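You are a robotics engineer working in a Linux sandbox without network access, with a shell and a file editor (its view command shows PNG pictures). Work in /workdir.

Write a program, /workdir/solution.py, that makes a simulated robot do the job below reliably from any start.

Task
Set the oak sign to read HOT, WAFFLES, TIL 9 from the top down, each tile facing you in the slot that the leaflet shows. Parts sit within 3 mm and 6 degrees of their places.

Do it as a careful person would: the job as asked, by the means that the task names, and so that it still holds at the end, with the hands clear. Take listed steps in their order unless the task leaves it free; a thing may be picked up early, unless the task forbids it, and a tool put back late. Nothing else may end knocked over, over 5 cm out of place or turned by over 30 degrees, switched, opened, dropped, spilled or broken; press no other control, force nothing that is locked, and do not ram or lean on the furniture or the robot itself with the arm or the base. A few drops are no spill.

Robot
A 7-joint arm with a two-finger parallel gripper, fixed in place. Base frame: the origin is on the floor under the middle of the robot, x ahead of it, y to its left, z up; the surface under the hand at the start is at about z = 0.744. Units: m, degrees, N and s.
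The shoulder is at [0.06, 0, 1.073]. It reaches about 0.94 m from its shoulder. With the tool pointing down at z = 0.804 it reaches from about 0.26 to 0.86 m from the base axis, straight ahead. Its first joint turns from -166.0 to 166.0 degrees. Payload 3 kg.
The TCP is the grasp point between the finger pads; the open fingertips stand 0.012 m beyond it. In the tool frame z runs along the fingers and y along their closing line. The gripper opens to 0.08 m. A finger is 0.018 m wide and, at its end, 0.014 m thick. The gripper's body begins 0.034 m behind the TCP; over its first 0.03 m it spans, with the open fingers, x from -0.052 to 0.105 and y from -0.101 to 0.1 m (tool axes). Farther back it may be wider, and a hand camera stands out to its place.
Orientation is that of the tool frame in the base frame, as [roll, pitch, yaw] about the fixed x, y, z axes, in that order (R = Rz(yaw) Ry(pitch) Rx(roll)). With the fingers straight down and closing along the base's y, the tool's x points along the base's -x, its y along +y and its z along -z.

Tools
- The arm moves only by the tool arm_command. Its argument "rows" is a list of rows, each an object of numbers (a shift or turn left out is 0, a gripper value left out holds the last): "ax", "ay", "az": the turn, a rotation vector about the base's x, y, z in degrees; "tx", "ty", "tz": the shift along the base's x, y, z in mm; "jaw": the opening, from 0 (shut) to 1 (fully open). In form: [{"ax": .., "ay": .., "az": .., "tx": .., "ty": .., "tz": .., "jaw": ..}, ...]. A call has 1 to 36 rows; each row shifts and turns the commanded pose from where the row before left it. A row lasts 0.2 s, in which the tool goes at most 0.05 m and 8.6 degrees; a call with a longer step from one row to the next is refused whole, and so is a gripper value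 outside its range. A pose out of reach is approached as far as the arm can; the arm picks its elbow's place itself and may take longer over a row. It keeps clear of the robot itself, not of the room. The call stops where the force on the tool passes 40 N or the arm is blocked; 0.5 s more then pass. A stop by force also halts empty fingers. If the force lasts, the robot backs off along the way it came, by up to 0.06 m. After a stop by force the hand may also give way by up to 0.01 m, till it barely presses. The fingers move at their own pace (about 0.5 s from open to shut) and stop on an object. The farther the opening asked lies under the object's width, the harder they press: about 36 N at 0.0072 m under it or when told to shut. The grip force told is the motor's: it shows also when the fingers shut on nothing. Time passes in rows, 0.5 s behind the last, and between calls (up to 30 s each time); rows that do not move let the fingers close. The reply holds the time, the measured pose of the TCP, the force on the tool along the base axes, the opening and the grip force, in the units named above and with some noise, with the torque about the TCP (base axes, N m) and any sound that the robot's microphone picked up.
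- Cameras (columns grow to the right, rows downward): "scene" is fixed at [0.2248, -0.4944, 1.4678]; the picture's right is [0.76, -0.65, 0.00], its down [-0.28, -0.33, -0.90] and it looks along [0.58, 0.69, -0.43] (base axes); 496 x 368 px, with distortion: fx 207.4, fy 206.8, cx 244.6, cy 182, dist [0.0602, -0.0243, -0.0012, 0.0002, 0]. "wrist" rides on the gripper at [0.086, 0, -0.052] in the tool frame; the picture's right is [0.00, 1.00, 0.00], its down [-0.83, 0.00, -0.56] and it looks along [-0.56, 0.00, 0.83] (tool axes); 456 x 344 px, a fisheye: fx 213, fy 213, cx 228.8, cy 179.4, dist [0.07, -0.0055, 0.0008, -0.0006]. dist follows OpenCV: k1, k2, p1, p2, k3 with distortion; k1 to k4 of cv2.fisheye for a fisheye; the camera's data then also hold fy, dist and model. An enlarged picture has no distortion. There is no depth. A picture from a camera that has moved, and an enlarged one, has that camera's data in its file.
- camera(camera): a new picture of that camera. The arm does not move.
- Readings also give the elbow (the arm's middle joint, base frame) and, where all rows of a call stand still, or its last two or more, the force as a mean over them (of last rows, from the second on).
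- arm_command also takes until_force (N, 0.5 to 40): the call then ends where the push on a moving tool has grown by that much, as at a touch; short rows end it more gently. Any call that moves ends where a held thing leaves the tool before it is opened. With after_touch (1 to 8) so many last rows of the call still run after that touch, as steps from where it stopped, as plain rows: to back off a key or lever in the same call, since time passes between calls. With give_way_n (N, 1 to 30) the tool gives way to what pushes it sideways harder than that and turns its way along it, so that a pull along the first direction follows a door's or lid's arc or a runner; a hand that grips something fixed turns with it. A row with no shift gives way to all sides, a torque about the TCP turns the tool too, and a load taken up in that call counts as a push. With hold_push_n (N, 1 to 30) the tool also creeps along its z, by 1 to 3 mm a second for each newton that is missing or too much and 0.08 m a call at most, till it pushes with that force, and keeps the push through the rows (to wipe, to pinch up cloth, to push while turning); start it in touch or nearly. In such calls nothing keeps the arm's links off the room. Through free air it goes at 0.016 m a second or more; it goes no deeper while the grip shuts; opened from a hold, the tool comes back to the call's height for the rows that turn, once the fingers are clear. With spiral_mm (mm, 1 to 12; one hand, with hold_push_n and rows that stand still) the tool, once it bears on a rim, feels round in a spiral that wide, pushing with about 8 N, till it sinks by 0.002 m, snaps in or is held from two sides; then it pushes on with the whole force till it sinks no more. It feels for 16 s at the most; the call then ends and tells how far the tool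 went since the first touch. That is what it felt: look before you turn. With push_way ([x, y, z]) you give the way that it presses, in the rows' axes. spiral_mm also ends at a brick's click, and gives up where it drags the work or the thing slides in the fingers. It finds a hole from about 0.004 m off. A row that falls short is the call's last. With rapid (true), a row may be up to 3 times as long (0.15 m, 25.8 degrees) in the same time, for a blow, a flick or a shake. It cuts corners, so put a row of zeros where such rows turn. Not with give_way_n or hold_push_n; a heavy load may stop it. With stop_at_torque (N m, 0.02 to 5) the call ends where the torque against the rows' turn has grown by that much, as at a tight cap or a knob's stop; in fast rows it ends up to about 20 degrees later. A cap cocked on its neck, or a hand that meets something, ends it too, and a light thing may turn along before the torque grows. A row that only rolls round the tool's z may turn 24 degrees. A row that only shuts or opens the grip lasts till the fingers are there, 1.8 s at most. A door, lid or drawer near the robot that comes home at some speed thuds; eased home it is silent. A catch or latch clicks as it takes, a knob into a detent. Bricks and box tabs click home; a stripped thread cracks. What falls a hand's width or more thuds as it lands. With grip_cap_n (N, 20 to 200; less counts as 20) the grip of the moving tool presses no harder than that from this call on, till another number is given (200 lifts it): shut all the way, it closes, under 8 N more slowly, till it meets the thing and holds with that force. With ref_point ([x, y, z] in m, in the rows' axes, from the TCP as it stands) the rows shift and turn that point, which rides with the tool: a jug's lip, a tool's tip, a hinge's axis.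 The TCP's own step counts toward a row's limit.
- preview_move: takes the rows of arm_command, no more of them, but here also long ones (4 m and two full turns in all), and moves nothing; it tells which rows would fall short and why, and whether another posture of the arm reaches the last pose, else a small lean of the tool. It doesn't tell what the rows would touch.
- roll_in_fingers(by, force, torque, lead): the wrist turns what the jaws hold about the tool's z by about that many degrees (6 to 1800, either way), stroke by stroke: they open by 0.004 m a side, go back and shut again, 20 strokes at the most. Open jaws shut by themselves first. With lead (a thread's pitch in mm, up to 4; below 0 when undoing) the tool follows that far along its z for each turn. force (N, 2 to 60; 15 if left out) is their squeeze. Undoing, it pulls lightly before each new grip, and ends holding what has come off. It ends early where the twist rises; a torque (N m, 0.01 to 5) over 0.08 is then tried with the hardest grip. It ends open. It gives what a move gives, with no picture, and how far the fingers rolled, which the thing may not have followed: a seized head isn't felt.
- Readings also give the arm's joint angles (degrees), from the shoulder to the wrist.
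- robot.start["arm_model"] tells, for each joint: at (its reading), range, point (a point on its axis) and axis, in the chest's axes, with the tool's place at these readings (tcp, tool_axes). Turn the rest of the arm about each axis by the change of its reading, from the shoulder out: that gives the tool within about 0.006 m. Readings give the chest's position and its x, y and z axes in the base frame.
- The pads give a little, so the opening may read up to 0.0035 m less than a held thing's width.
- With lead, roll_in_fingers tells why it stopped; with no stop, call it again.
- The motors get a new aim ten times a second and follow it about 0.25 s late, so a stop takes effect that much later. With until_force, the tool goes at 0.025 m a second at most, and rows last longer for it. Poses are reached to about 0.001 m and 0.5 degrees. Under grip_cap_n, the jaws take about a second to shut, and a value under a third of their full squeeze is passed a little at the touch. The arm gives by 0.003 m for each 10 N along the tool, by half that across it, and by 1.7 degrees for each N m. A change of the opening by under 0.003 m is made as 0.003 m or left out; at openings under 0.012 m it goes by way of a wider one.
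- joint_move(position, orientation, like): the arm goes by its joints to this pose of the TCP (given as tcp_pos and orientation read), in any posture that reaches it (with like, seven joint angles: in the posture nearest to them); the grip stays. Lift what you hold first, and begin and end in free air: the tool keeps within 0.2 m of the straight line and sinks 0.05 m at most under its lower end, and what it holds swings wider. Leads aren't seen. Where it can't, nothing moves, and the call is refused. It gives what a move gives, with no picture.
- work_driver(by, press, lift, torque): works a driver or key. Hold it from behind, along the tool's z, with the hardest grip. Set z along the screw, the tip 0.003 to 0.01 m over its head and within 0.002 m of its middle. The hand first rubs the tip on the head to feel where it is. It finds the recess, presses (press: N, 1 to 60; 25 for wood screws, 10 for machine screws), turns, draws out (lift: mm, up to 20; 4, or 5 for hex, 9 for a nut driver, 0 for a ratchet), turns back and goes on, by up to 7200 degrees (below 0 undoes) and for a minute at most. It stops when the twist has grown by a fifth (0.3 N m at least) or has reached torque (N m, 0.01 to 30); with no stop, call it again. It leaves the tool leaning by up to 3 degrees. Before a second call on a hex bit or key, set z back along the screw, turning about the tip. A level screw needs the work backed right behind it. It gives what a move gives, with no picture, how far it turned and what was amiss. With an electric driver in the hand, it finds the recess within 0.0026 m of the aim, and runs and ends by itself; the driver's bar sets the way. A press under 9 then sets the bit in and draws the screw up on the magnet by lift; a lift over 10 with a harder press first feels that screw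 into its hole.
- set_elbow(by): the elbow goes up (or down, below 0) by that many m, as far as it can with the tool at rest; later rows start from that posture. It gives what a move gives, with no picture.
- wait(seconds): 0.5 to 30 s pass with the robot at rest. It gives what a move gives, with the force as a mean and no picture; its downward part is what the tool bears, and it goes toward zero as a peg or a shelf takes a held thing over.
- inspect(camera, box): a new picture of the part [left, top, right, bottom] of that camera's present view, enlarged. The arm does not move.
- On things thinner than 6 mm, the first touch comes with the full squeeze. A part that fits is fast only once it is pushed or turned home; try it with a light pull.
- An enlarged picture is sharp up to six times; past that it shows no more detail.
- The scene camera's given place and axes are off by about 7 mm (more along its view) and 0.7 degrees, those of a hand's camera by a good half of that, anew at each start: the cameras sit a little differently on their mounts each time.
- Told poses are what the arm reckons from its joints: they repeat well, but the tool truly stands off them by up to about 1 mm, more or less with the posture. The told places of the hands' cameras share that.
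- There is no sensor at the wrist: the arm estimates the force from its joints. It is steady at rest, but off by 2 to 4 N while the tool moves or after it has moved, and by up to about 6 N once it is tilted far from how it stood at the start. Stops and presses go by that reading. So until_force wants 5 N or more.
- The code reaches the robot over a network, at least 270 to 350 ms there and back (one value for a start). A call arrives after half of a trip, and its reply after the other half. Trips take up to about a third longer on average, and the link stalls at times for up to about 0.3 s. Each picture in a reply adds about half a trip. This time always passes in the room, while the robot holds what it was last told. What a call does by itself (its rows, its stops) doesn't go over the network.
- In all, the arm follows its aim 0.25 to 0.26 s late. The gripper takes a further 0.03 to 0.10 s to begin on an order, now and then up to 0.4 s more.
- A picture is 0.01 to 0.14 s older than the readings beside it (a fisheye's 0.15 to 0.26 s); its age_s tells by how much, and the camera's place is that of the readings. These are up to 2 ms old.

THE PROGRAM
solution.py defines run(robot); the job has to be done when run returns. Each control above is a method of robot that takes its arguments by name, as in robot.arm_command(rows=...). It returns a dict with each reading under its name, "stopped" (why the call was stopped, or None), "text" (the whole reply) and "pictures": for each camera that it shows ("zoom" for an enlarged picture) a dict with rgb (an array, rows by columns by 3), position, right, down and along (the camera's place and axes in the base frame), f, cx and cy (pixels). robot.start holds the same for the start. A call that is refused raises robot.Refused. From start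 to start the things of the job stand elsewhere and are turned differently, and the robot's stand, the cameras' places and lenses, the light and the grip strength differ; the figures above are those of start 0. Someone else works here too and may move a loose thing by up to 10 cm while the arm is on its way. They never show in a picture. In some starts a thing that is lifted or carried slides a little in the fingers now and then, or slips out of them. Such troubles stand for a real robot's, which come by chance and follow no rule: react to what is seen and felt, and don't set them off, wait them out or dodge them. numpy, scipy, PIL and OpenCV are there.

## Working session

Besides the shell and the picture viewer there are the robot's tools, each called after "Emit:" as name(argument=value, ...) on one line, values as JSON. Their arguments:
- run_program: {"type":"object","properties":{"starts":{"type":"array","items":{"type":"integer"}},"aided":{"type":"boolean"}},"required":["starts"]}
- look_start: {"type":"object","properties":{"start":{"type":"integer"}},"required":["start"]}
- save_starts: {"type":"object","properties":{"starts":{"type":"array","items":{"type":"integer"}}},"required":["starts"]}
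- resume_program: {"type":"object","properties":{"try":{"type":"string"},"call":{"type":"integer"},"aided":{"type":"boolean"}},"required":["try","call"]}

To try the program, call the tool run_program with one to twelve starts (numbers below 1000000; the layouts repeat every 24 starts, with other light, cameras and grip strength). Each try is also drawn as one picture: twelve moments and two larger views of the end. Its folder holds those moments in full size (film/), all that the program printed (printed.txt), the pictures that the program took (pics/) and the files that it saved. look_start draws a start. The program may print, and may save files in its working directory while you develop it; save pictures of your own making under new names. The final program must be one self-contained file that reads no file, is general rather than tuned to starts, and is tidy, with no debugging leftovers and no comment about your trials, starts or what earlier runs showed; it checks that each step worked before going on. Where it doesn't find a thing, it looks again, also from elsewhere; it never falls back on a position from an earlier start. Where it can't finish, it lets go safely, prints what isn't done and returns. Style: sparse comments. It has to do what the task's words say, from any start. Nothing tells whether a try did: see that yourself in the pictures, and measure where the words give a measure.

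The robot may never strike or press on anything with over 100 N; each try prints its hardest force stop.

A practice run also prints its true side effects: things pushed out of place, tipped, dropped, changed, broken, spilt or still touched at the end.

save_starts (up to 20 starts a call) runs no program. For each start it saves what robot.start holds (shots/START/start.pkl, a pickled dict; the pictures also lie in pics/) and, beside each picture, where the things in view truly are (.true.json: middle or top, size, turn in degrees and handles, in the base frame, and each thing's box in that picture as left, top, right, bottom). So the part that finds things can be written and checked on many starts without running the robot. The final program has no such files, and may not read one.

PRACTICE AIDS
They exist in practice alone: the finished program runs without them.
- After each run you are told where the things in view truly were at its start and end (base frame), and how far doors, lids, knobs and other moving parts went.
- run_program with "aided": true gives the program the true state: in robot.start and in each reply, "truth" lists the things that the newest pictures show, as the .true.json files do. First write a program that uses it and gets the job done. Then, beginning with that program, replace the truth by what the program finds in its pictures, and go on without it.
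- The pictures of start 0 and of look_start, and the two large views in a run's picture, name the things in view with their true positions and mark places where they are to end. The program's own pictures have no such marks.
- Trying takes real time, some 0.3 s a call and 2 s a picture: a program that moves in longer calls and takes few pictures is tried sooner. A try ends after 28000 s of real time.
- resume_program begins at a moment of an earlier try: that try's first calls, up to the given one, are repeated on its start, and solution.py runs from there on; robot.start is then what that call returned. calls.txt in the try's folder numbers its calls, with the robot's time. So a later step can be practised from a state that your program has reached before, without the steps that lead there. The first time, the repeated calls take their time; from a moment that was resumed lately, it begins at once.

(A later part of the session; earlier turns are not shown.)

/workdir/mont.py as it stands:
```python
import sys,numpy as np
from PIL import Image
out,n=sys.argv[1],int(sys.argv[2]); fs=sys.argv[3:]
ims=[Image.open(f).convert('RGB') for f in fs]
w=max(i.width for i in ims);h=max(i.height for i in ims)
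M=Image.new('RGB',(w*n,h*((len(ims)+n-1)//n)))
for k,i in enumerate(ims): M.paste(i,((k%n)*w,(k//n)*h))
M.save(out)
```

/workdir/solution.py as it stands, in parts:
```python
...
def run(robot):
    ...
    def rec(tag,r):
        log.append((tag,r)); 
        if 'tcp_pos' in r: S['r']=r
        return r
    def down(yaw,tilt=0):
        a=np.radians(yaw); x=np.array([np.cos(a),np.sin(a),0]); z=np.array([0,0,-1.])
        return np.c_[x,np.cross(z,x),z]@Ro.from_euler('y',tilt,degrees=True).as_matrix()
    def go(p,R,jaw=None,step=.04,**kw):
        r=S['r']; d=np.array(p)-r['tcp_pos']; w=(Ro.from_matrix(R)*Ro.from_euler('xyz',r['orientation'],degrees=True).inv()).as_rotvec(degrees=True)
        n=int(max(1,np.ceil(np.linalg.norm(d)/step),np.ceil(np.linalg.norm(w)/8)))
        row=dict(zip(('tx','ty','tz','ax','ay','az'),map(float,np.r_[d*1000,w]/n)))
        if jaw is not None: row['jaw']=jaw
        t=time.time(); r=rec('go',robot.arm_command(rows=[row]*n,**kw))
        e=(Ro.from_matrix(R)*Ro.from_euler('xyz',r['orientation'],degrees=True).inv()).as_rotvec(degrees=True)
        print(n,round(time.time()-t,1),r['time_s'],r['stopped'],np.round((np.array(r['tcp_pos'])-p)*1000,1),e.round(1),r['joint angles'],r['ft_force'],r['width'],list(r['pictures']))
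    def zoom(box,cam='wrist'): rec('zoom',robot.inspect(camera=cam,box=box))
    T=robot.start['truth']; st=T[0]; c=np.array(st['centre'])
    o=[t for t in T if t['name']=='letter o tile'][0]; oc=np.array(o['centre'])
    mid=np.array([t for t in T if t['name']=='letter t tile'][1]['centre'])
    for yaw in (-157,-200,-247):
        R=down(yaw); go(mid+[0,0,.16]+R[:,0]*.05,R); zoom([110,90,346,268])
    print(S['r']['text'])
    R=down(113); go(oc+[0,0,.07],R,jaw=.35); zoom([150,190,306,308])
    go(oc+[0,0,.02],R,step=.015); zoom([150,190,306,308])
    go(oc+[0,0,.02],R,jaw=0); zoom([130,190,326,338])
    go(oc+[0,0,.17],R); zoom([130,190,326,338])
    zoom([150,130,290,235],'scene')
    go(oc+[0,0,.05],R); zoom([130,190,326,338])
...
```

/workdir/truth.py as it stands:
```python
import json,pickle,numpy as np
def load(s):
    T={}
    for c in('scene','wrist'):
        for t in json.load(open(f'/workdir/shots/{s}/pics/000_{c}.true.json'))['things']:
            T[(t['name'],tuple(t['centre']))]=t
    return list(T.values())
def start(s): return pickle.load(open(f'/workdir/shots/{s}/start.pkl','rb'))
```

View /workdir/pics/a.png

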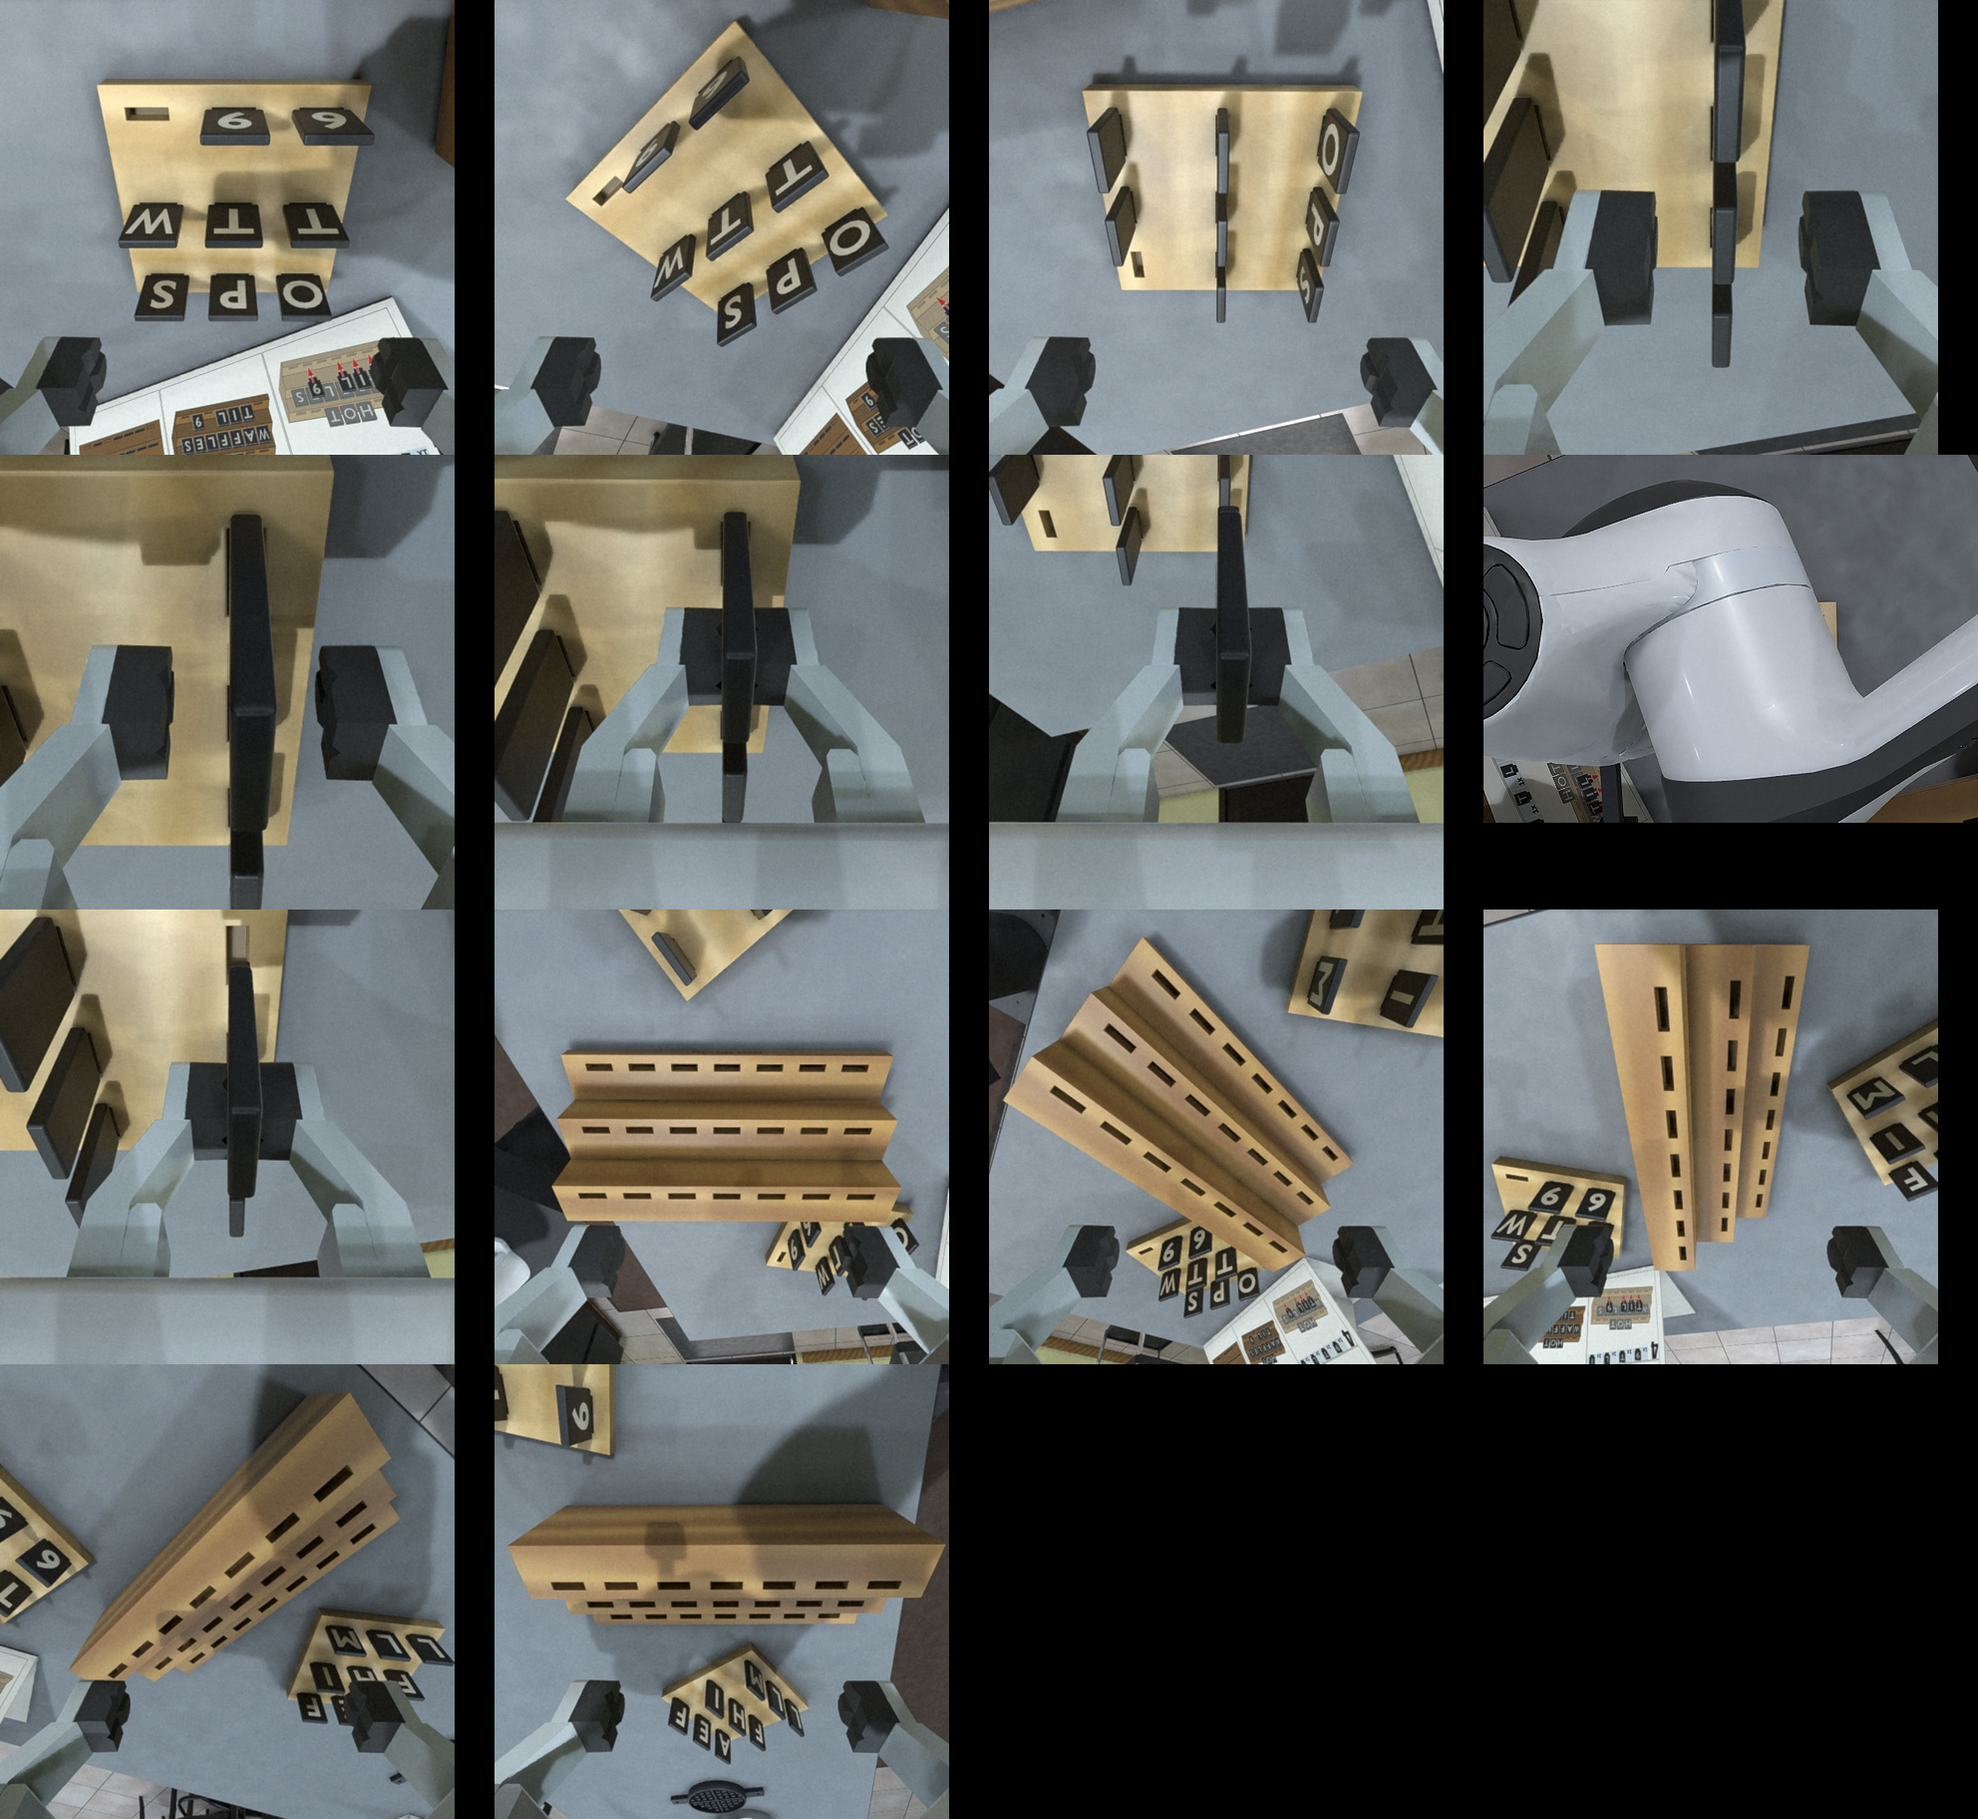

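```bash
cd /workdir; python - <<'E'
import pickle,numpy as np
from scipy.spatial.transform import Rotation as Ro
from truth import *
np.set_printoptions(precision=4,suppress=True,linewidth=200)
L=pickle.load(open('runs/005_start9/log.pkl','rb'))
for t,r in L:
    if t=='go': g=r
    else:
        p=r['pictures']['zoom']; R=Ro.from_euler('xyz',g['orientation'],degrees=True).as_matrix()
        print(R.T@(p['position']-g['tcp_pos']),R.T@p['right'],R.T@p['along'],p['f'],p['cx'],p['cy'],p['age_s'])
print(r['text'])
for s in range(0,24,2):
    g=start(s);p=g['pictures']['wrist']; R=Ro.from_euler('xyz',g['orientation'],degrees=True).as_matrix()
    print(s,R.T@(p['position']-g['tcp_pos']),R.T@p['right'],R.T@p['along'],p['f'],p['cx'],p['cy'],p['dist'],np.array(g['arm_model']['tcp'])+g['chest position']-g['tcp_pos'])
E
```

```text
[ 0.0859 -0.0019 -0.0513] [-0.0015  1.0001 -0.0009] [-0.5613 -0.0002  0.8276] 357.9 229.6 228.6 0.225
[ 0.0864 -0.0025 -0.0516] [ 0.0021  1.     -0.0015] [-0.5613  0.0024  0.8276] 357.9 229.6 228.6 0.214
[ 0.0866 -0.002  -0.0514] [-0.0018  1.0001 -0.0008] [-0.562  -0.0003  0.8271] 357.9 229.6 228.6 0.233
[ 0.0863 -0.0023 -0.0508] [-0.0015  1.     -0.0003] [-0.5611 -0.0007  0.8278] 538.8 230.3 26.4 0.234
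[ 0.0861 -0.0021 -0.0509] [-0.0012  1.      0.0004] [-0.5626 -0.0009  0.8268] 538.8 230.3 26.4 0.241
[ 0.086  -0.0016 -0.0515] [-0.0016  1.      0.0001] [-0.5611 -0.0009  0.8278] 391.7 229.9 33.3 0.236
[ 0.0865 -0.0017 -0.0521] [-0.0015  1.     -0.0018] [-0.5613  0.0008  0.8276] 391.7 229.9 33.3 0.24
[ 0.0579 -0.1317 -0.5135] [ 0.0038 -0.9999  0.0017] [-0.216   0.0008  0.9764] 654.2 332.7 182.2 0.111
[ 0.0863 -0.0022 -0.0517] [-0.0012  1.      0.0011] [-0.5615 -0.0016  0.8275] 391.7 229.9 33.3 0.219
[ 0.0864 -0.0019 -0.0515] [0.0002 0.9999 0.0008] [-0.5612 -0.0006  0.8277] 288.8 229.6 228.5 0.213
[ 0.0857 -0.0023 -0.051 ] [-0.0043  1.     -0.0001] [-0.5621 -0.0023  0.8271] 288.8 229.6 228.5 0.229
[ 0.0859 -0.0019 -0.0516] [-0.0045  1.      0.0006] [-0.5614 -0.003   0.8276] 288.8 229.6 228.5 0.242
[ 0.0861 -0.0022 -0.0518] [-0.0033  1.     -0.0013] [-0.5625 -0.0008  0.8268] 288.8 229.6 228.5 0.228
[ 0.0859 -0.0022 -0.0516] [-0.0024  1.      0.001 ] [-0.5628 -0.0023  0.8266] 288.8 229.6 228.5 0.218
1.36 times; it has an f, cx and cy of its own
0 [ 0.0863 -0.002  -0.0516] [-0.      1.     -0.0002] [-0.562   0.0001  0.8272] 213.0 228.8 179.4 [ 0.07   -0.0055  0.0008 -0.0006] [-0.0002  0.      0.0001]
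2 [ 0.0864 -0.0017 -0.0517] [0.0005 1.     0.0001] [-0.5623  0.0002  0.8269] 213.0 228.8 179.4 [ 0.07   -0.0055  0.0008 -0.0006] [-0.0002  0.      0.0001]
4 [ 0.0863 -0.0019 -0.0515] [-0.0008  1.     -0.0009] [-0.5626  0.0002  0.8267] 213.0 228.8 179.4 [ 0.07   -0.0055  0.0008 -0.0006] [ 0.     -0.0001 -0.0001]
6 [ 0.0862 -0.0021 -0.0515] [-0.0008  1.      0.    ] [-0.5632 -0.0004  0.8264] 213.0 228.8 179.4 [ 0.07   -0.0055  0.0008 -0.0006] [ 0.      0.0001 -0.0001]
8 [ 0.0862 -0.0019 -0.0513] [ 0.0001  1.     -0.0005] [-0.5617  0.0005  0.8274] 213.0 228.8 179.4 [ 0.07   -0.0055  0.0008 -0.0006] [-0.0004 -0.0002 -0.0001]
10 [ 0.0862 -0.0017 -0.0515] [-0.0005  1.      0.0005] [-0.5634 -0.0007  0.8262] 213.0 228.8 179.4 [ 0.07   -0.0055  0.0008 -0.0006] [0.0001 0.0002 0.    ]
12 [ 0.0859 -0.0018 -0.0514] [-0.0007  1.      0.0004] [-0.5625 -0.0008  0.8267] 213.0 228.8 179.4 [ 0.07   -0.0055  0.0008 -0.0006] [ 0.0001  0.0001 -0.0001]
14 [ 0.0861 -0.0021 -0.0515] [ 0.001   1.     -0.0003] [-0.5626  0.0008  0.8267] 213.0 228.8 179.4 [ 0.07   -0.0055  0.0008 -0.0006] [0.0001 0.     0.0002]
16 [ 0.0863 -0.002  -0.0513] [0.0003 1.     0.0009] [-0.5638 -0.0005  0.826 ] 213.0 228.8 179.4 [ 0.07   -0.0055  0.0008 -0.0006] [-0.0001  0.     -0.0002]
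18 [ 0.0862 -0.0021 -0.0515] [-0.0006  1.     -0.0008] [-0.5629  0.0004  0.8266] 213.0 228.8 179.4 [ 0.07   -0.0055  0.0008 -0.0006] [-0.0002 -0.0002 -0.0001]
20 [ 0.0858 -0.0019 -0.0516] [ 0.0002  1.     -0.0006] [-0.5622  0.0007  0.827 ] 213.0 228.8 179.4 [ 0.07   -0.0055  0.0008 -0.0006] [0.0002 0.0002 0.0001]
22 [ 0.0864 -0.002  -0.0517] [0.0008 1.     0.0003] [-0.5626  0.0002  0.8268] 213.0 228.8 179.4 [ 0.07   -0.0055  0.0008 -0.0006] [-0.0001 -0.0001  0.0001]
```

```bash
cd /workdir; cat > geo.py <<'E'
import pickle,numpy as np,cv2,sys
from scipy.spatial.transform import Rotation as Ro
from scipy.optimize import least_squares
from scipy.ndimage import map_coordinates,gaussian_filter
from PIL import Image
np.set_printoptions(precision=4,suppress=True,linewidth=200)
L=pickle.load(open('runs/005_start9/log.pkl','rb'))
Z=[r['pictures']['zoom'] for t,r in L if t=='zoom']
def proj(p,X,cal):
    A=np.array([p['right'],p['down'],p['along']]); Y=((X-p['position'])@A.T-cal[:3])@Ro.from_rotvec(cal[3:6]).as_matrix()
    return Y[...,:2]/Y[...,2:]*p['f']*(1+cal[6])+[p['cx'],p['cy']]
def world(pose,X): return X@Ro.from_euler('z',pose[3]).as_matrix().T+pose[:3]
V=Z[-5:]
def blobs(p):
    g=p['rgb'][...,0].astype(np.float32); bg=cv2.morphologyEx(g,cv2.MORPH_CLOSE,np.ones((21,21)))
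    m=(g<.62*bg).astype(np.uint8); n,l,st,c=cv2.connectedComponentsWithStats(m)
    return c[(st[:,4]>25)&(st[:,4]<800)]
B=[blobs(p) for p in V]
def cen(d): return np.array([[i*d[0],d[1+r],d[4+r]] for r in range(3) for i in range(-3,4)])
pose=np.array([.229,.504,.737,np.radians(-145)])
d=np.array([.044,0,0,0,0,0,0.])
for r,(y0,z0) in enumerate(((.03,.104),(-.015,.064),(-.055,.024))):
    best=min((np.mean([np.minimum(np.linalg.norm(proj(p,world(pose,np.array([[i*.044,y,z] for i in range(-3,4)])),np.zeros(7))[:,None]-b,axis=2).min(1),10) for p,b in zip(V,B)]),y,z) for y in y0+np.arange(-.015,.015,.002) for z in z0+np.arange(-.016,.016,.002))
    print(best); d[1+r],d[4+r]=best[1:]
def un(x): 
    d=x[11:].copy(); d[4]=.104; return x[:4],x[4:11],d
def f(x):
    pose,cal,d=un(x); o=[]
    for p,b in zip(V,B):
        u=proj(p,world(pose,cen(d)),cal); o.append((u-b[np.linalg.norm(u[:,None]-b,axis=2).argmin(1)]).ravel())
    return np.r_[np.concatenate(o),cal[:3]/.004*.3,cal[3:6]/.007*.3,cal[6]/.001]
x=least_squares(f,np.r_[pose,np.zeros(7),d],loss='cauchy',x_scale=.001).x; print(x)
x=np.r_[x,.0145,.0045,.168,.075,-.075,.012,-.032]
def edges(d):
    P=[];N=[]
    for c in cen(d):
        for s in(-1,1):
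            for t in np.linspace(-.7,.7,5): P.append(c+[t*d[7],s*d[8],0]);N.append([0,s,0])
            for t in (-.3,.3): P.append(c+[s*d[7],t*d[8],0]);N.append([s,0,0])
    n=len(P)
    for t in np.linspace(-.16,.16,30):
        P+=[[t,d[10],d[4]],[t,d[11],d[6]],[t,d[12],d[4]],[t,d[13],d[5]]]; N+=[[0,-1,0],[0,1,0],[0,1,0],[0,1,0]]
    for r in range(3):
        for s in(-1,1):
            for t in np.linspace(-.01,.015,6): P.append([s*d[9],d[1+r]+t,d[4+r]]);N.append([-s,0,0])
    return np.array(P),np.array(N,float),n
for rng in(6,4,2.5,2):
    pose,cal,d=un(x); P,N,ns=edges(d); M=[]
    for p in V:
        g=gaussian_filter(p['rgb'][...,0].astype(float),.6)
        u=proj(p,world(pose,P),cal); t=proj(p,world(pose,P+1e-4*np.cross(N,[0,0,1])),cal)-u; t/=np.linalg.norm(t,axis=1)[:,None]; n=np.c_[-t[:,1],t[:,0]]
        n*=np.sign(((proj(p,world(pose,P+1e-4*N),cal)-u)*n).sum(1))[:,None]
        s=np.arange(-rng,rng+.01,.1); q=u[:,None]+s[None,:,None]*n[:,None]
        sm=lambda q:map_coordinates(g,[q[...,1],q[...,0]],order=3,mode='nearest')
        G=sm(q+.5*n[:,None])-sm(q-.5*n[:,None]); G[ns:]=abs(G[ns:]); k=G.argmax(1); ok=(G.max(1)>6)&(k>0)&(k<len(s)-1)
        M.append((u+s[k][:,None]*n,n,ok))
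    def f2(x):
        pose,cal,d=un(x); P,N,_=edges(d)
        return np.r_[np.concatenate([(((proj(p,world(pose,P),cal)-m)*n).sum(1))[ok] for p,(m,n,ok) in zip(V,M)]),cal[:3]/.004*.3,cal[3:6]/.007*.3,cal[6]/.1]
    R=least_squares(f2,x,loss='cauchy',f_scale=rng/6,x_scale=.001); x=R.x; print(np.median(abs(R.fun)),len(R.fun),x[:4],np.degrees(x[3]),'cal',x[4:7]*1000,np.degrees(x[7:10]),x[10],'\n',un(x)[2]*1000)
ims=[]
pose,cal,d=un(x)
for p in V[:4]:
    im=cv2.resize(p['rgb'],None,fx=2,fy=2,interpolation=cv2.INTER_CUBIC)
    for u in proj(p,world(pose,edges(d)[0]),cal): cv2.circle(im,tuple(np.round(u*2+.5).astype(int)),1,(0,255,0),-1)
    ims.append(im)
Image.fromarray(np.hstack([ims[0],ims[2]])[:760]).save('pics/a.png')
E
python geo.py
```

```text
(np.float64(1.2910047038778596), np.float64(0.037), np.float64(0.104))
(np.float64(1.3626528604933763), np.float64(-0.011999999999999997), np.float64(0.062))
(np.float64(1.4660702789566606), np.float64(-0.062), np.float64(0.022))
[ 0.2523  0.4702  0.6902 -2.5409 -0.0003 -0.0299 -0.0018  0.0022 -0.0012  0.0049 -0.0002  0.0502  0.0021 -0.0549 -0.112   0.104   0.0561  0.0083]
0.13300266789309992 1916 [ 0.2469  0.479   0.7291 -2.5303] -144.97768296145225 cal [ -1.8971  -6.454  -12.9205] [ 0.087   0.2476 -0.2251] -0.005231849391092569 
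 [ 46.8615   9.5322 -43.777  -97.0929 104.      59.5225  14.893   14.3132   4.096  154.8239  80.2221 -62.9849  13.6857 -24.1964]
0.1260512169048776 1938 [ 0.2414  0.4869  0.7315 -2.5316] -145.05169926779152 cal [ -1.8676  -6.1872 -26.5258] [ 0.099   0.2087 -0.1722] -0.0051515021956373185 
 [ 48.8146  20.8352 -34.6968 -90.2267 104.      57.5816  11.1546  14.9138   4.2655 161.2099  95.456  -54.9018  25.1449 -14.5204]
0.11249029168053751 1907 [ 0.2751  0.4385  0.7302 -2.5327] -145.11190781923557 cal [ -1.9239  -7.9314 -36.0231] [ 0.0952  0.1938 -0.1249] -0.004184877382337034 
 [  50.5458  -36.6628  -94.162  -151.6653  104.       55.946     7.8408   15.4379    4.4195  167.0293   40.9293 -115.0528  -32.2003  -72.9008]
0.1061443335039064 1881 [ 0.4246  0.224   0.7316 -2.5326] -145.10618634875007 cal [ -1.9778  -7.0821 -36.1621] [ 0.0955  0.2051 -0.1264] -0.004124918081742125 
 [  50.3836 -298.2382 -355.5496 -412.8687  104.       56.0743    8.1323   15.3899    4.4054  166.5174 -220.8507 -376.3621 -293.798  -334.4135]
```

View /workdir/pics/a.png

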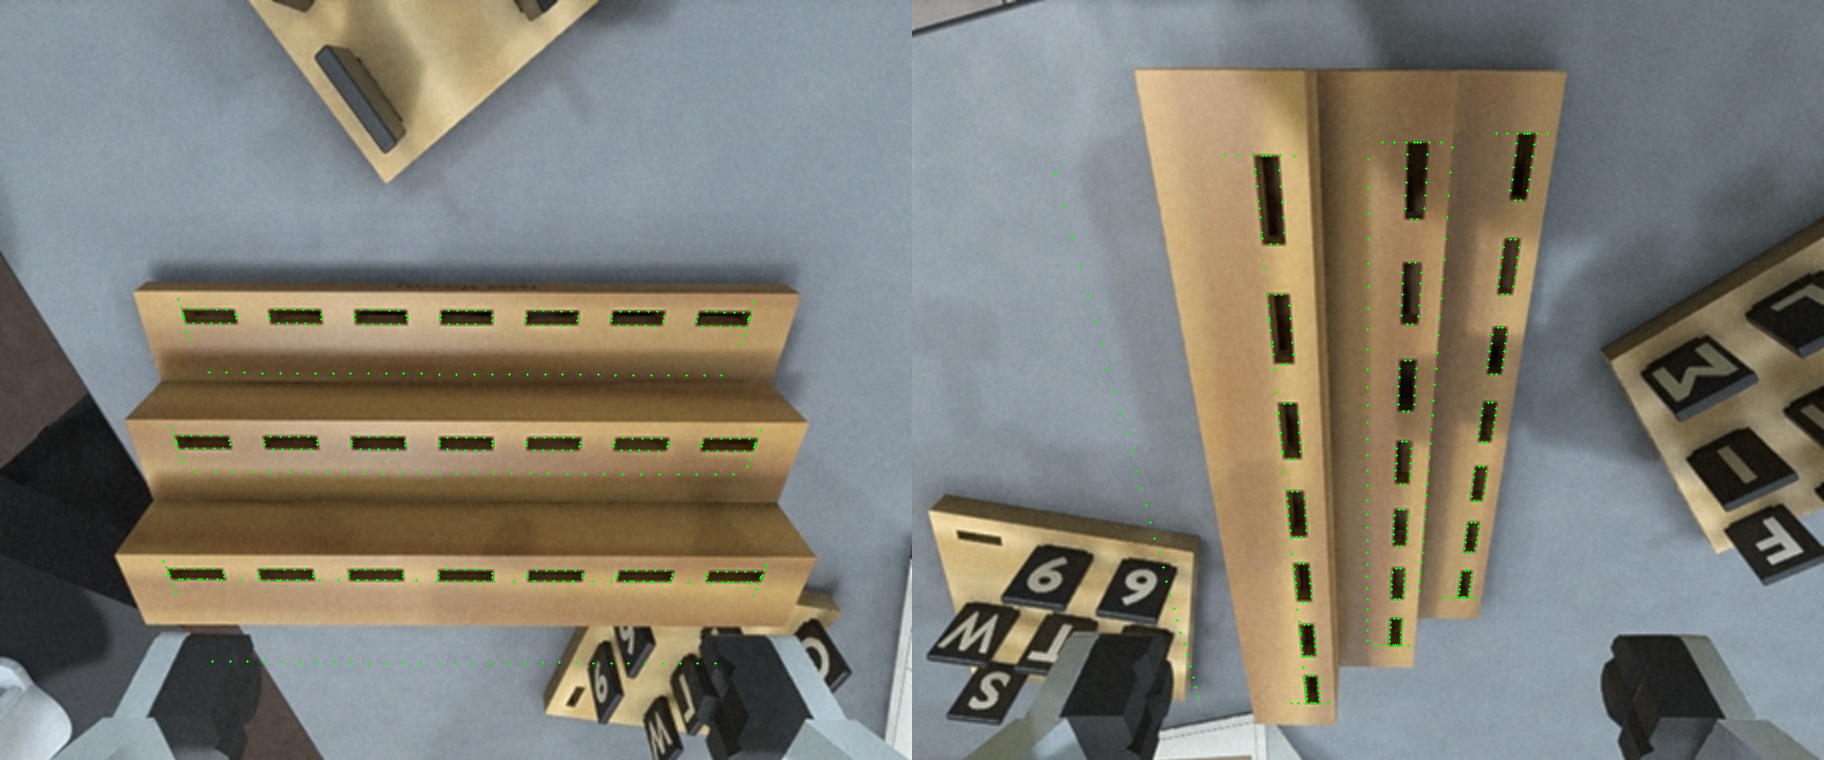

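```bash
cd /workdir; sed -i 's/d\[4\]=.104; return/d[4]=.104; d[0]=.044; d[1]=.037; return/; s/.012,-.032\]/.025,-.025]/' geo.py; python geo.py | tail -2
python - <<'E'
s=open('solution.py').read()
a=s.index("    for yaw in (-157"); 
s=s[:a]+'''    R=down(-67); go([.42,.4,1.0],down(-130)); go(oc+[0,0,.1],R,jaw=.35)
    go(oc+[0,0,.02],R,step=.015)
    go(oc+[0,0,.02],R,jaw=0)
    go(oc+[0,0,.06],R); zoom([190,170,266,246])
    go(oc+[-.05,-.05,.3],R)
    cam=robot.start['pictures']['scene']
    def at(p,r):
        d=np.array(p)-cam['position']; z=d@cam['along']; u=cam['cx']+cam['f']*(d@cam['right'])/z; v=cam['cy']+cam['f']*(d@cam['down'])/z; h=r/z*cam['f']
        zoom([int(max(0,u-h*1.33)),int(max(0,v-h)),int(min(496,u+h*1.33)),int(min(368,v+h))],'scene')
    p=np.array([.45,.5,1.15])
    z=np.array([.62,.78,0]); z/=np.linalg.norm(z)
    for y in ([0,0,1.],[0,0,-1.],np.cross(z,[0,0,1.])):
        y=np.array(y); R2=np.c_[np.cross(y,z),y,z]
        try:
            r=rec('go',robot.joint_move(position=list(p),orientation=list(Ro.from_matrix(R2).as_euler('xyz',degrees=True)))); print(r['text'])
        except robot.Refused as e: print(e); continue
        at(p+z*.02,.042); at(p-z*.07,.15)
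    pickle.dump(log,open('log.pkl','wb'))
'''
open('solution.py','w').write(s)
E
```

```text
0.10086566681068393 2198 [ 0.2297  0.5035  0.7501 -2.5381] -145.42433189914325 cal [ -0.3108   7.1798 -14.234 ] [0.1278 0.0031 0.1312] -0.0013782893911523167 
 [ 44.      37.     -13.0164 -63.0378 104.      62.1431  20.1942  13.4413   3.8428 167.6594  73.7543 -76.0583  23.9818 -25.9545]
```

Emit:
run_program(starts=[9], aided=true)

```text
start 9: the program ran to its end; ended at 13 s after 10 calls; force stops 0; side effects: ls o is still touched; picture: runs/006_start9/film.png
truly, at the start (base frame, m): oak sign stand middle [0.229, 0.504, 0.789], turned -145.0 degrees; letter a tile middle [0.042, 0.778, 0.773], turned -18.0 degrees; letter e tile middle [0.095, 0.76, 0.773], turned -18.0 degrees; letter f tile middle [0.148, 0.743, 0.773], turned -18.0 degrees; letter f tile middle [0.02, 0.711, 0.773], turned -18.0 degrees; letter h tile middle [0.073, 0.694, 0.773], turned -18.0 degrees; letter i tile middle [0.127, 0.677, 0.773], turned -18.0 degrees; letter l tile middle [-0.002, 0.644, 0.773], turned -18.0 degrees; letter l tile middle [0.052, 0.627, 0.773], turned -18.0 degrees; letter o tile middle [0.544, 0.498, 0.773], turned -67.0 degrees; letter s tile middle [0.588, 0.395, 0.773], turned -67.0 degrees; letter t tile middle [0.48, 0.471, 0.773], turned -67.0 degrees; letter t tile middle [0.502, 0.419, 0.773], turned -67.0 degrees; letter w tile middle [0.524, 0.367, 0.773], turned -67.0 degrees; number nine tile middle [0.437, 0.392, 0.773], turned -67.0 degrees; number six tile middle [0.416, 0.443, 0.773], turned -67.0 degrees
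truly, at the end (base frame, m): oak sign stand middle [0.229, 0.504, 0.789], turned -145.0 degrees; letter a tile middle [0.042, 0.778, 0.773], turned -18.0 degrees; letter e tile middle [0.095, 0.76, 0.773], turned -18.0 degrees; letter f tile middle [0.148, 0.743, 0.773], turned -18.0 degrees; letter f tile middle [0.02, 0.711, 0.773], turned -18.0 degrees; letter h tile middle [0.073, 0.694, 0.773], turned -18.0 degrees; letter i tile middle [0.127, 0.677, 0.773], turned -18.0 degrees; letter l tile middle [-0.002, 0.644, 0.773], turned -18.0 degrees; letter l tile middle [0.052, 0.627, 0.773], turned -18.0 degrees; letter o tile middle [0.494, 0.447, 1.053], turned -67.0 degrees; letter s tile middle [0.588, 0.395, 0.773], turned -67.0 degrees; letter t tile middle [0.48, 0.47, 0.773], turned -67.0 degrees; letter t tile middle [0.502, 0.419, 0.773], turned -67.0 degrees; letter w tile middle [0.524, 0.367, 0.773], turned -67.0 degrees; number nine tile middle [0.437, 0.391, 0.773], turned -67.0 degrees; letter p tile middle [0.566, 0.446, 0.773], turned -67.0 degrees
7 0.9 2.1 None [-1.2  0.5 -0.5] [ 0.2 -0.2 -0. ] [38.1, 3.3, 10.1, 125.7, -0.8, 51.4, -1.3] [-0.5, -0.9, 0.1] 0.08 []
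8 1.0 4.6 None [ 1.4 -0.9  0.4] [-0.5 -0.2 -0. ] [32.9, 39.7, 15.2, 92.1, -12.0, 49.7, -60.5] [-0.3, -0.5, 1.1] 0.0282 []
6 0.9 6.6 None [-0.2  1.2  0.3] [-0.   0.1  0.1] [35.9, 47.8, 11.7, 90.5, -12.8, 43.0, -59.7] [0.0, -0.1, 0.3] 0.0282 []
1 1.2 7.7 None [ 0.2 -0.4 -0.3] [ 0.  -0.   0.1] [35.7, 47.7, 11.8, 90.7, -12.8, 42.9, -59.8] [-1.4, -0.1, 0.5] 0.007 []
2 1.4 8.9 None [-0.4 -0.2 -0.2] [ 0.  -0.   0.1] [35.0, 43.4, 12.7, 91.8, -12.1, 46.2, -60.1] [0.0, -1.5, -0.3] 0.007 []
7 2.7 11.6 None [-0.2 -0.3 -0.4] [ 0.  -0.   0.1] [29.4, 13.6, 18.1, 101.3, -4.6, 65.9, -64.0] [0.0, -0.8, 0.2] 0.007 []
it found no way there; nothing moved
it found no way there; nothing moved
<frozen runpy>:88: UserWarning: Gimbal lock detected. Setting third angle to zero since it is not possible to uniquely determine all angles.
it found no way there; nothing moved
```

```bash
cd /workdir; python mont.py pics/a.png 4 runs/006_start9/pics/*zoom*.png
```

```text
(no output)
```

View /workdir/pics/a.png

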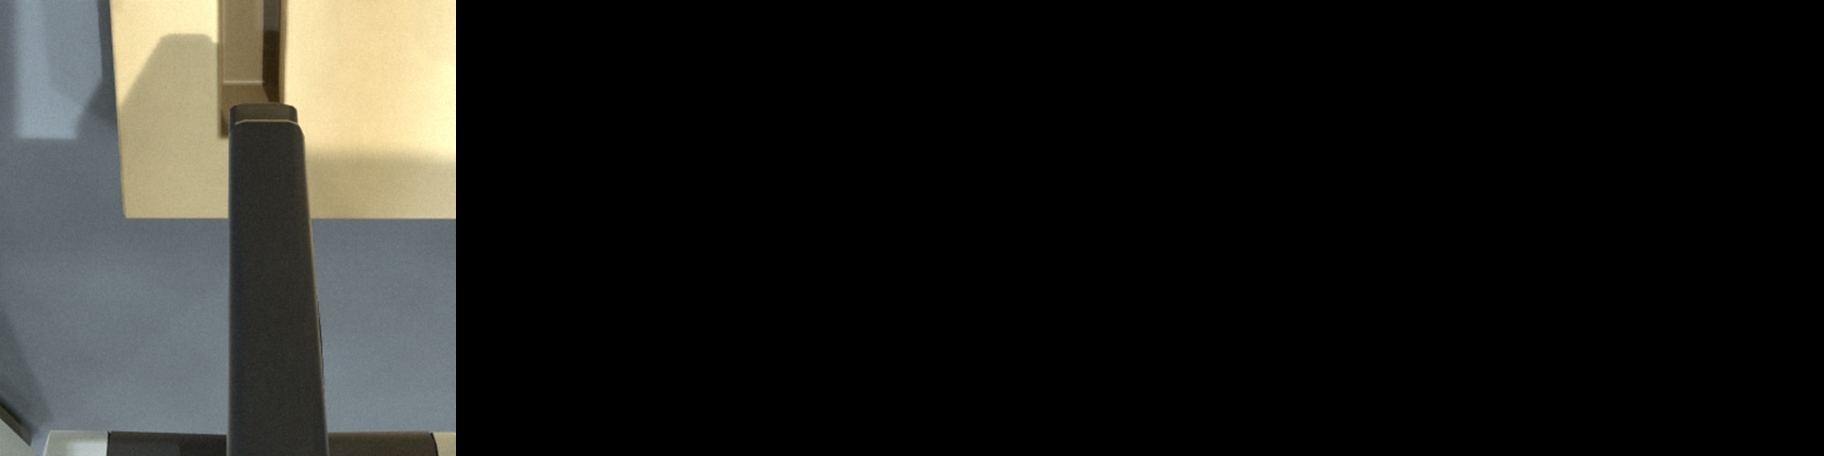

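```bash
cd /workdir; python - <<'E'
s=open('solution.py').read()
a=s.index("    p=np.array([.45,.5,1.15])"); 
s=s[:a]+'''    p=np.array([.45,.5,1.12])
    z=np.array([.92,.39,0]); z/=np.linalg.norm(z)
    x=R[:,0]; R2=np.c_[x,np.cross(z,x),z]; R2=Ro.from_matrix(R2).as_matrix()
    go(p,R2); at(p+z*.02,.042); at(p-z*.07,.15)
    R3=R2@Ro.from_euler('z',90,degrees=True).as_matrix()
    go(p,R3); at(p+z*.02,.042); at(p-z*.07,.15)
    R4=R2@Ro.from_euler('z',179,degrees=True).as_matrix()
    go(p,R4); at(p+z*.02,.042); at(p-z*.07,.15); at(p-z*.03,.06)
    go(p,R3); go(p,R2); go(oc+[0,0,.1],R); go(oc+[0,0,.04],R); go(oc+[0,0,.04],R)
    go(oc+[0,0,.021],R,step=.005,until_force=8)
    go(oc+[.02,0,.021],R,step=.003,until_force=12)
    print(S['r']['text'])
    go(S['r']['tcp_pos'],R,jaw=.35)
    go(oc+[.02,0,.22],R)
    u=np.array([np.cos(np.radians(-145)),np.sin(np.radians(-145)),0]); v=np.cross([0,0,1],u)
    R=down(-145); go(c+v*.1+[0,0,.2],R,jaw=0); go(c+v*.1+[0,0,.035],R); go(c+v*.075+[0,0,.035],R,step=.003,until_force=25)
    go(c+v*.1+[0,0,.2],R)
    pickle.dump(log,open('log.pkl','wb'))
'''
open('solution.py','w').write(s)
E
```

```text
(no output)
```

Emit:
run_program(starts=[9], aided=true)

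```text
start 9: the program ran to its end; ended at 51 s after 30 calls; force stops 0; side effects: none; picture: runs/007_start9/film.png
truly, at the start (base frame, m): oak sign stand middle [0.229, 0.504, 0.789], turned -145.0 degrees; letter a tile middle [0.042, 0.778, 0.773], turned -18.0 degrees; letter e tile middle [0.095, 0.76, 0.773], turned -18.0 degrees; letter f tile middle [0.148, 0.743, 0.773], turned -18.0 degrees; letter f tile middle [0.02, 0.711, 0.773], turned -18.0 degrees; letter h tile middle [0.073, 0.694, 0.773], turned -18.0 degrees; letter i tile middle [0.127, 0.677, 0.773], turned -18.0 degrees; letter l tile middle [-0.002, 0.644, 0.773], turned -18.0 degrees; letter l tile middle [0.052, 0.627, 0.773], turned -18.0 degrees; letter o tile middle [0.544, 0.498, 0.773], turned -67.0 degrees; letter s tile middle [0.588, 0.395, 0.773], turned -67.0 degrees; letter t tile middle [0.48, 0.471, 0.773], turned -67.0 degrees; letter t tile middle [0.502, 0.419, 0.773], turned -67.0 degrees; letter w tile middle [0.524, 0.367, 0.773], turned -67.0 degrees; number nine tile middle [0.437, 0.392, 0.773], turned -67.0 degrees; number six tile middle [0.416, 0.443, 0.773], turned -67.0 degrees
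truly, at the end (base frame, m): oak sign stand middle [0.227, 0.508, 0.789], turned -145.0 degrees; letter a tile middle [0.042, 0.778, 0.773], turned -18.0 degrees; letter e tile middle [0.095, 0.76, 0.773], turned -18.0 degrees; letter f tile middle [0.148, 0.743, 0.773], turned -18.0 degrees; letter f tile middle [0.02, 0.711, 0.773], turned -18.0 degrees; letter h tile middle [0.073, 0.694, 0.773], turned -18.0 degrees; letter i tile middle [0.127, 0.677, 0.773], turned -18.0 degrees; letter l tile middle [-0.002, 0.644, 0.773], turned -18.0 degrees; letter l tile middle [0.052, 0.627, 0.773], turned -18.0 degrees; letter o tile middle [0.564, 0.498, 0.773], turned -68.0 degrees; letter s tile middle [0.602, 0.393, 0.773], turned -70.0 degrees; letter t tile middle [0.498, 0.474, 0.773], turned -70.0 degrees; letter t tile middle [0.517, 0.422, 0.773], turned -70.0 degrees; letter w tile middle [0.536, 0.369, 0.773], turned -70.0 degrees; number nine tile middle [0.451, 0.398, 0.773], turned -70.0 degrees; number six tile middle [0.432, 0.45, 0.773], turned -70.0 degrees
1.4 -0.6] [-0.1 -0.1 -0.2] [38.3, 2.0, 21.5, 129.9, -132.1, 53.5, 55.9] [-0.1, -1.1, -1.4] 0.007 []
12 6.1 20.9 None [ 0.4 -0.2  0.5] [0.1 0.3 0.2] [-24.6, 56.0, 93.9, 135.7, -154.9, 84.7, 111.0] [-0.1, -0.5, -0.8] 0.007 []
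12 2.2 23.5 None [ 0.1 -0.2  3.6] [62.7 25.5 -0.4] [-23.5, 74.1, 95.9, 136.6, -163.8, 90.0, 118.9] [0.8, -0.9, -1.3] 0.007 []
3 2.0 26.3 None [ 0.1 -0.1  0.1] [ 0.  -0.1  0.1] [-24.2, 65.5, 94.7, 136.3, -159.8, 87.6, 104.4] [0.3, -1.9, -1.0] 0.007 []
12 4.3 29.5 None [0.  0.1 0.2] [-0.1 -0.1 -0. ] [-25.8, 30.7, 91.2, 133.3, -142.2, 72.0, 37.8] [0.1, -1.5, -0.8] 0.007 []
12 4.3 32.8 None [-1.  -0.1 -0.2] [-0.2  0.2  0. ] [-3.7, 69.6, 71.6, 88.1, -68.2, 73.2, -35.1] [0.0, -0.6, 0.5] 0.007 []
2 1.7 34.0 None [ 0.8 -0.1 -0.6] [-0.1 -0.  -0.5] [-2.0, 74.5, 68.0, 86.5, -72.0, 69.8, -35.2] [0.0, -1.5, 0.4] 0.007 []
1 1.3 35.1 None [-0.5  0.1  0.6] [-0.1 -0.  -0. ] [-2.0, 74.3, 68.0, 86.7, -71.9, 69.8, -34.6] [0.0, -1.1, -1.1] 0.007 []
4 2.0 36.7 None [-0.2 -0.2 -0.1] [ 0.1 -0.1  0. ] [-1.1, 75.5, 66.3, 85.9, -72.6, 68.4, -34.6] [0.6, -1.5, 0.0] 0.007 []
7 5.1 38.9 None [0.6 0.  0.1] [0.4 0.1 0.2] [0.5, 76.2, 65.7, 81.4, -71.7, 69.2, -37.3] [-0.5, -0.6, 0.9] 0.007 []
time_s: 38.9
tcp_pos: [0.5646, 0.498, 0.7941]
orientation: [179.9, -0.4, -67.2]
ft_force: [-0.5, -0.6, 0.9]
wrist_torque: [-0.02, 0.16, -0.07]
width: 0.007
grasp_force: 24.4
joint angles: [0.5, 76.2, 65.7, 81.4, -71.7, 69.2, -37.3]
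elbow: [0.3739, 0.0781, 1.115]
joints allow a turn about the tool's z of: [160.0, -170.0]
chest position: [0.0001, -0.0001, 1.0731]
chest axes: [[1.0, 0.0, 0.0], [0.0, 1.0, 0.0], [0.0, 0.0, 1.0]]
1 2.1 40.4 None [ 0.  -0.1 -0.1] [-0.1 -0.   0.2] [0.2, 76.3, 65.8, 81.7, -71.6, 68.8, -37.4] [0.3, -0.2, 0.4] 0.0282 []
5 1.1 42.3 None [-0.  -0.6 -0.2] [-0.2  0.  -0.4] [-3.0, 63.6, 78.5, 79.9, -61.8, 84.2, -40.6] [-0.2, -0.3, -0.7] 0.0282 []
10 1.3 45.1 None [-0.3  0.  -0.3] [0.1 0.3 0.4] [-31.9, 42.6, 99.3, 134.5, -48.4, 64.1, 62.1] [0.6, -0.8, -0.2] 0.0 []
5 1.2 47.0 None [-0.2  1.3 -0.1] [-0.1 -0.2 -0.3] [-11.2, 46.1, 67.8, 135.4, -66.1, 46.7, 70.2] [-0.4, -0.6, 0.6] 0.0 []
8 1.7 49.1 stopped in row 6: the force on the tool changed by as much as was asked; the commanded pose now lies on the row's line, as far along as the tool got [  9.8 -12.5   3.9] [-0.8 -0.4 -0.1] [-10.5, 46.0, 68.1, 135.1, -65.5, 46.2, 70.6] [-0.3, -1.0, 1.7] 0.0 []
5 1.1 51.1 None [-0.2  0.1 -1.2] [ 0.2  0.1 -0.1] [-32.1, 41.5, 99.0, 134.5, -47.2, 63.3, 60.8] [-0.1, -0.1, 0.0] 0.0 []
```

```bash
cd /workdir; python mont.py pics/a.png 4 runs/007_start9/pics/*zoom*.png
```

```text
(no output)
```

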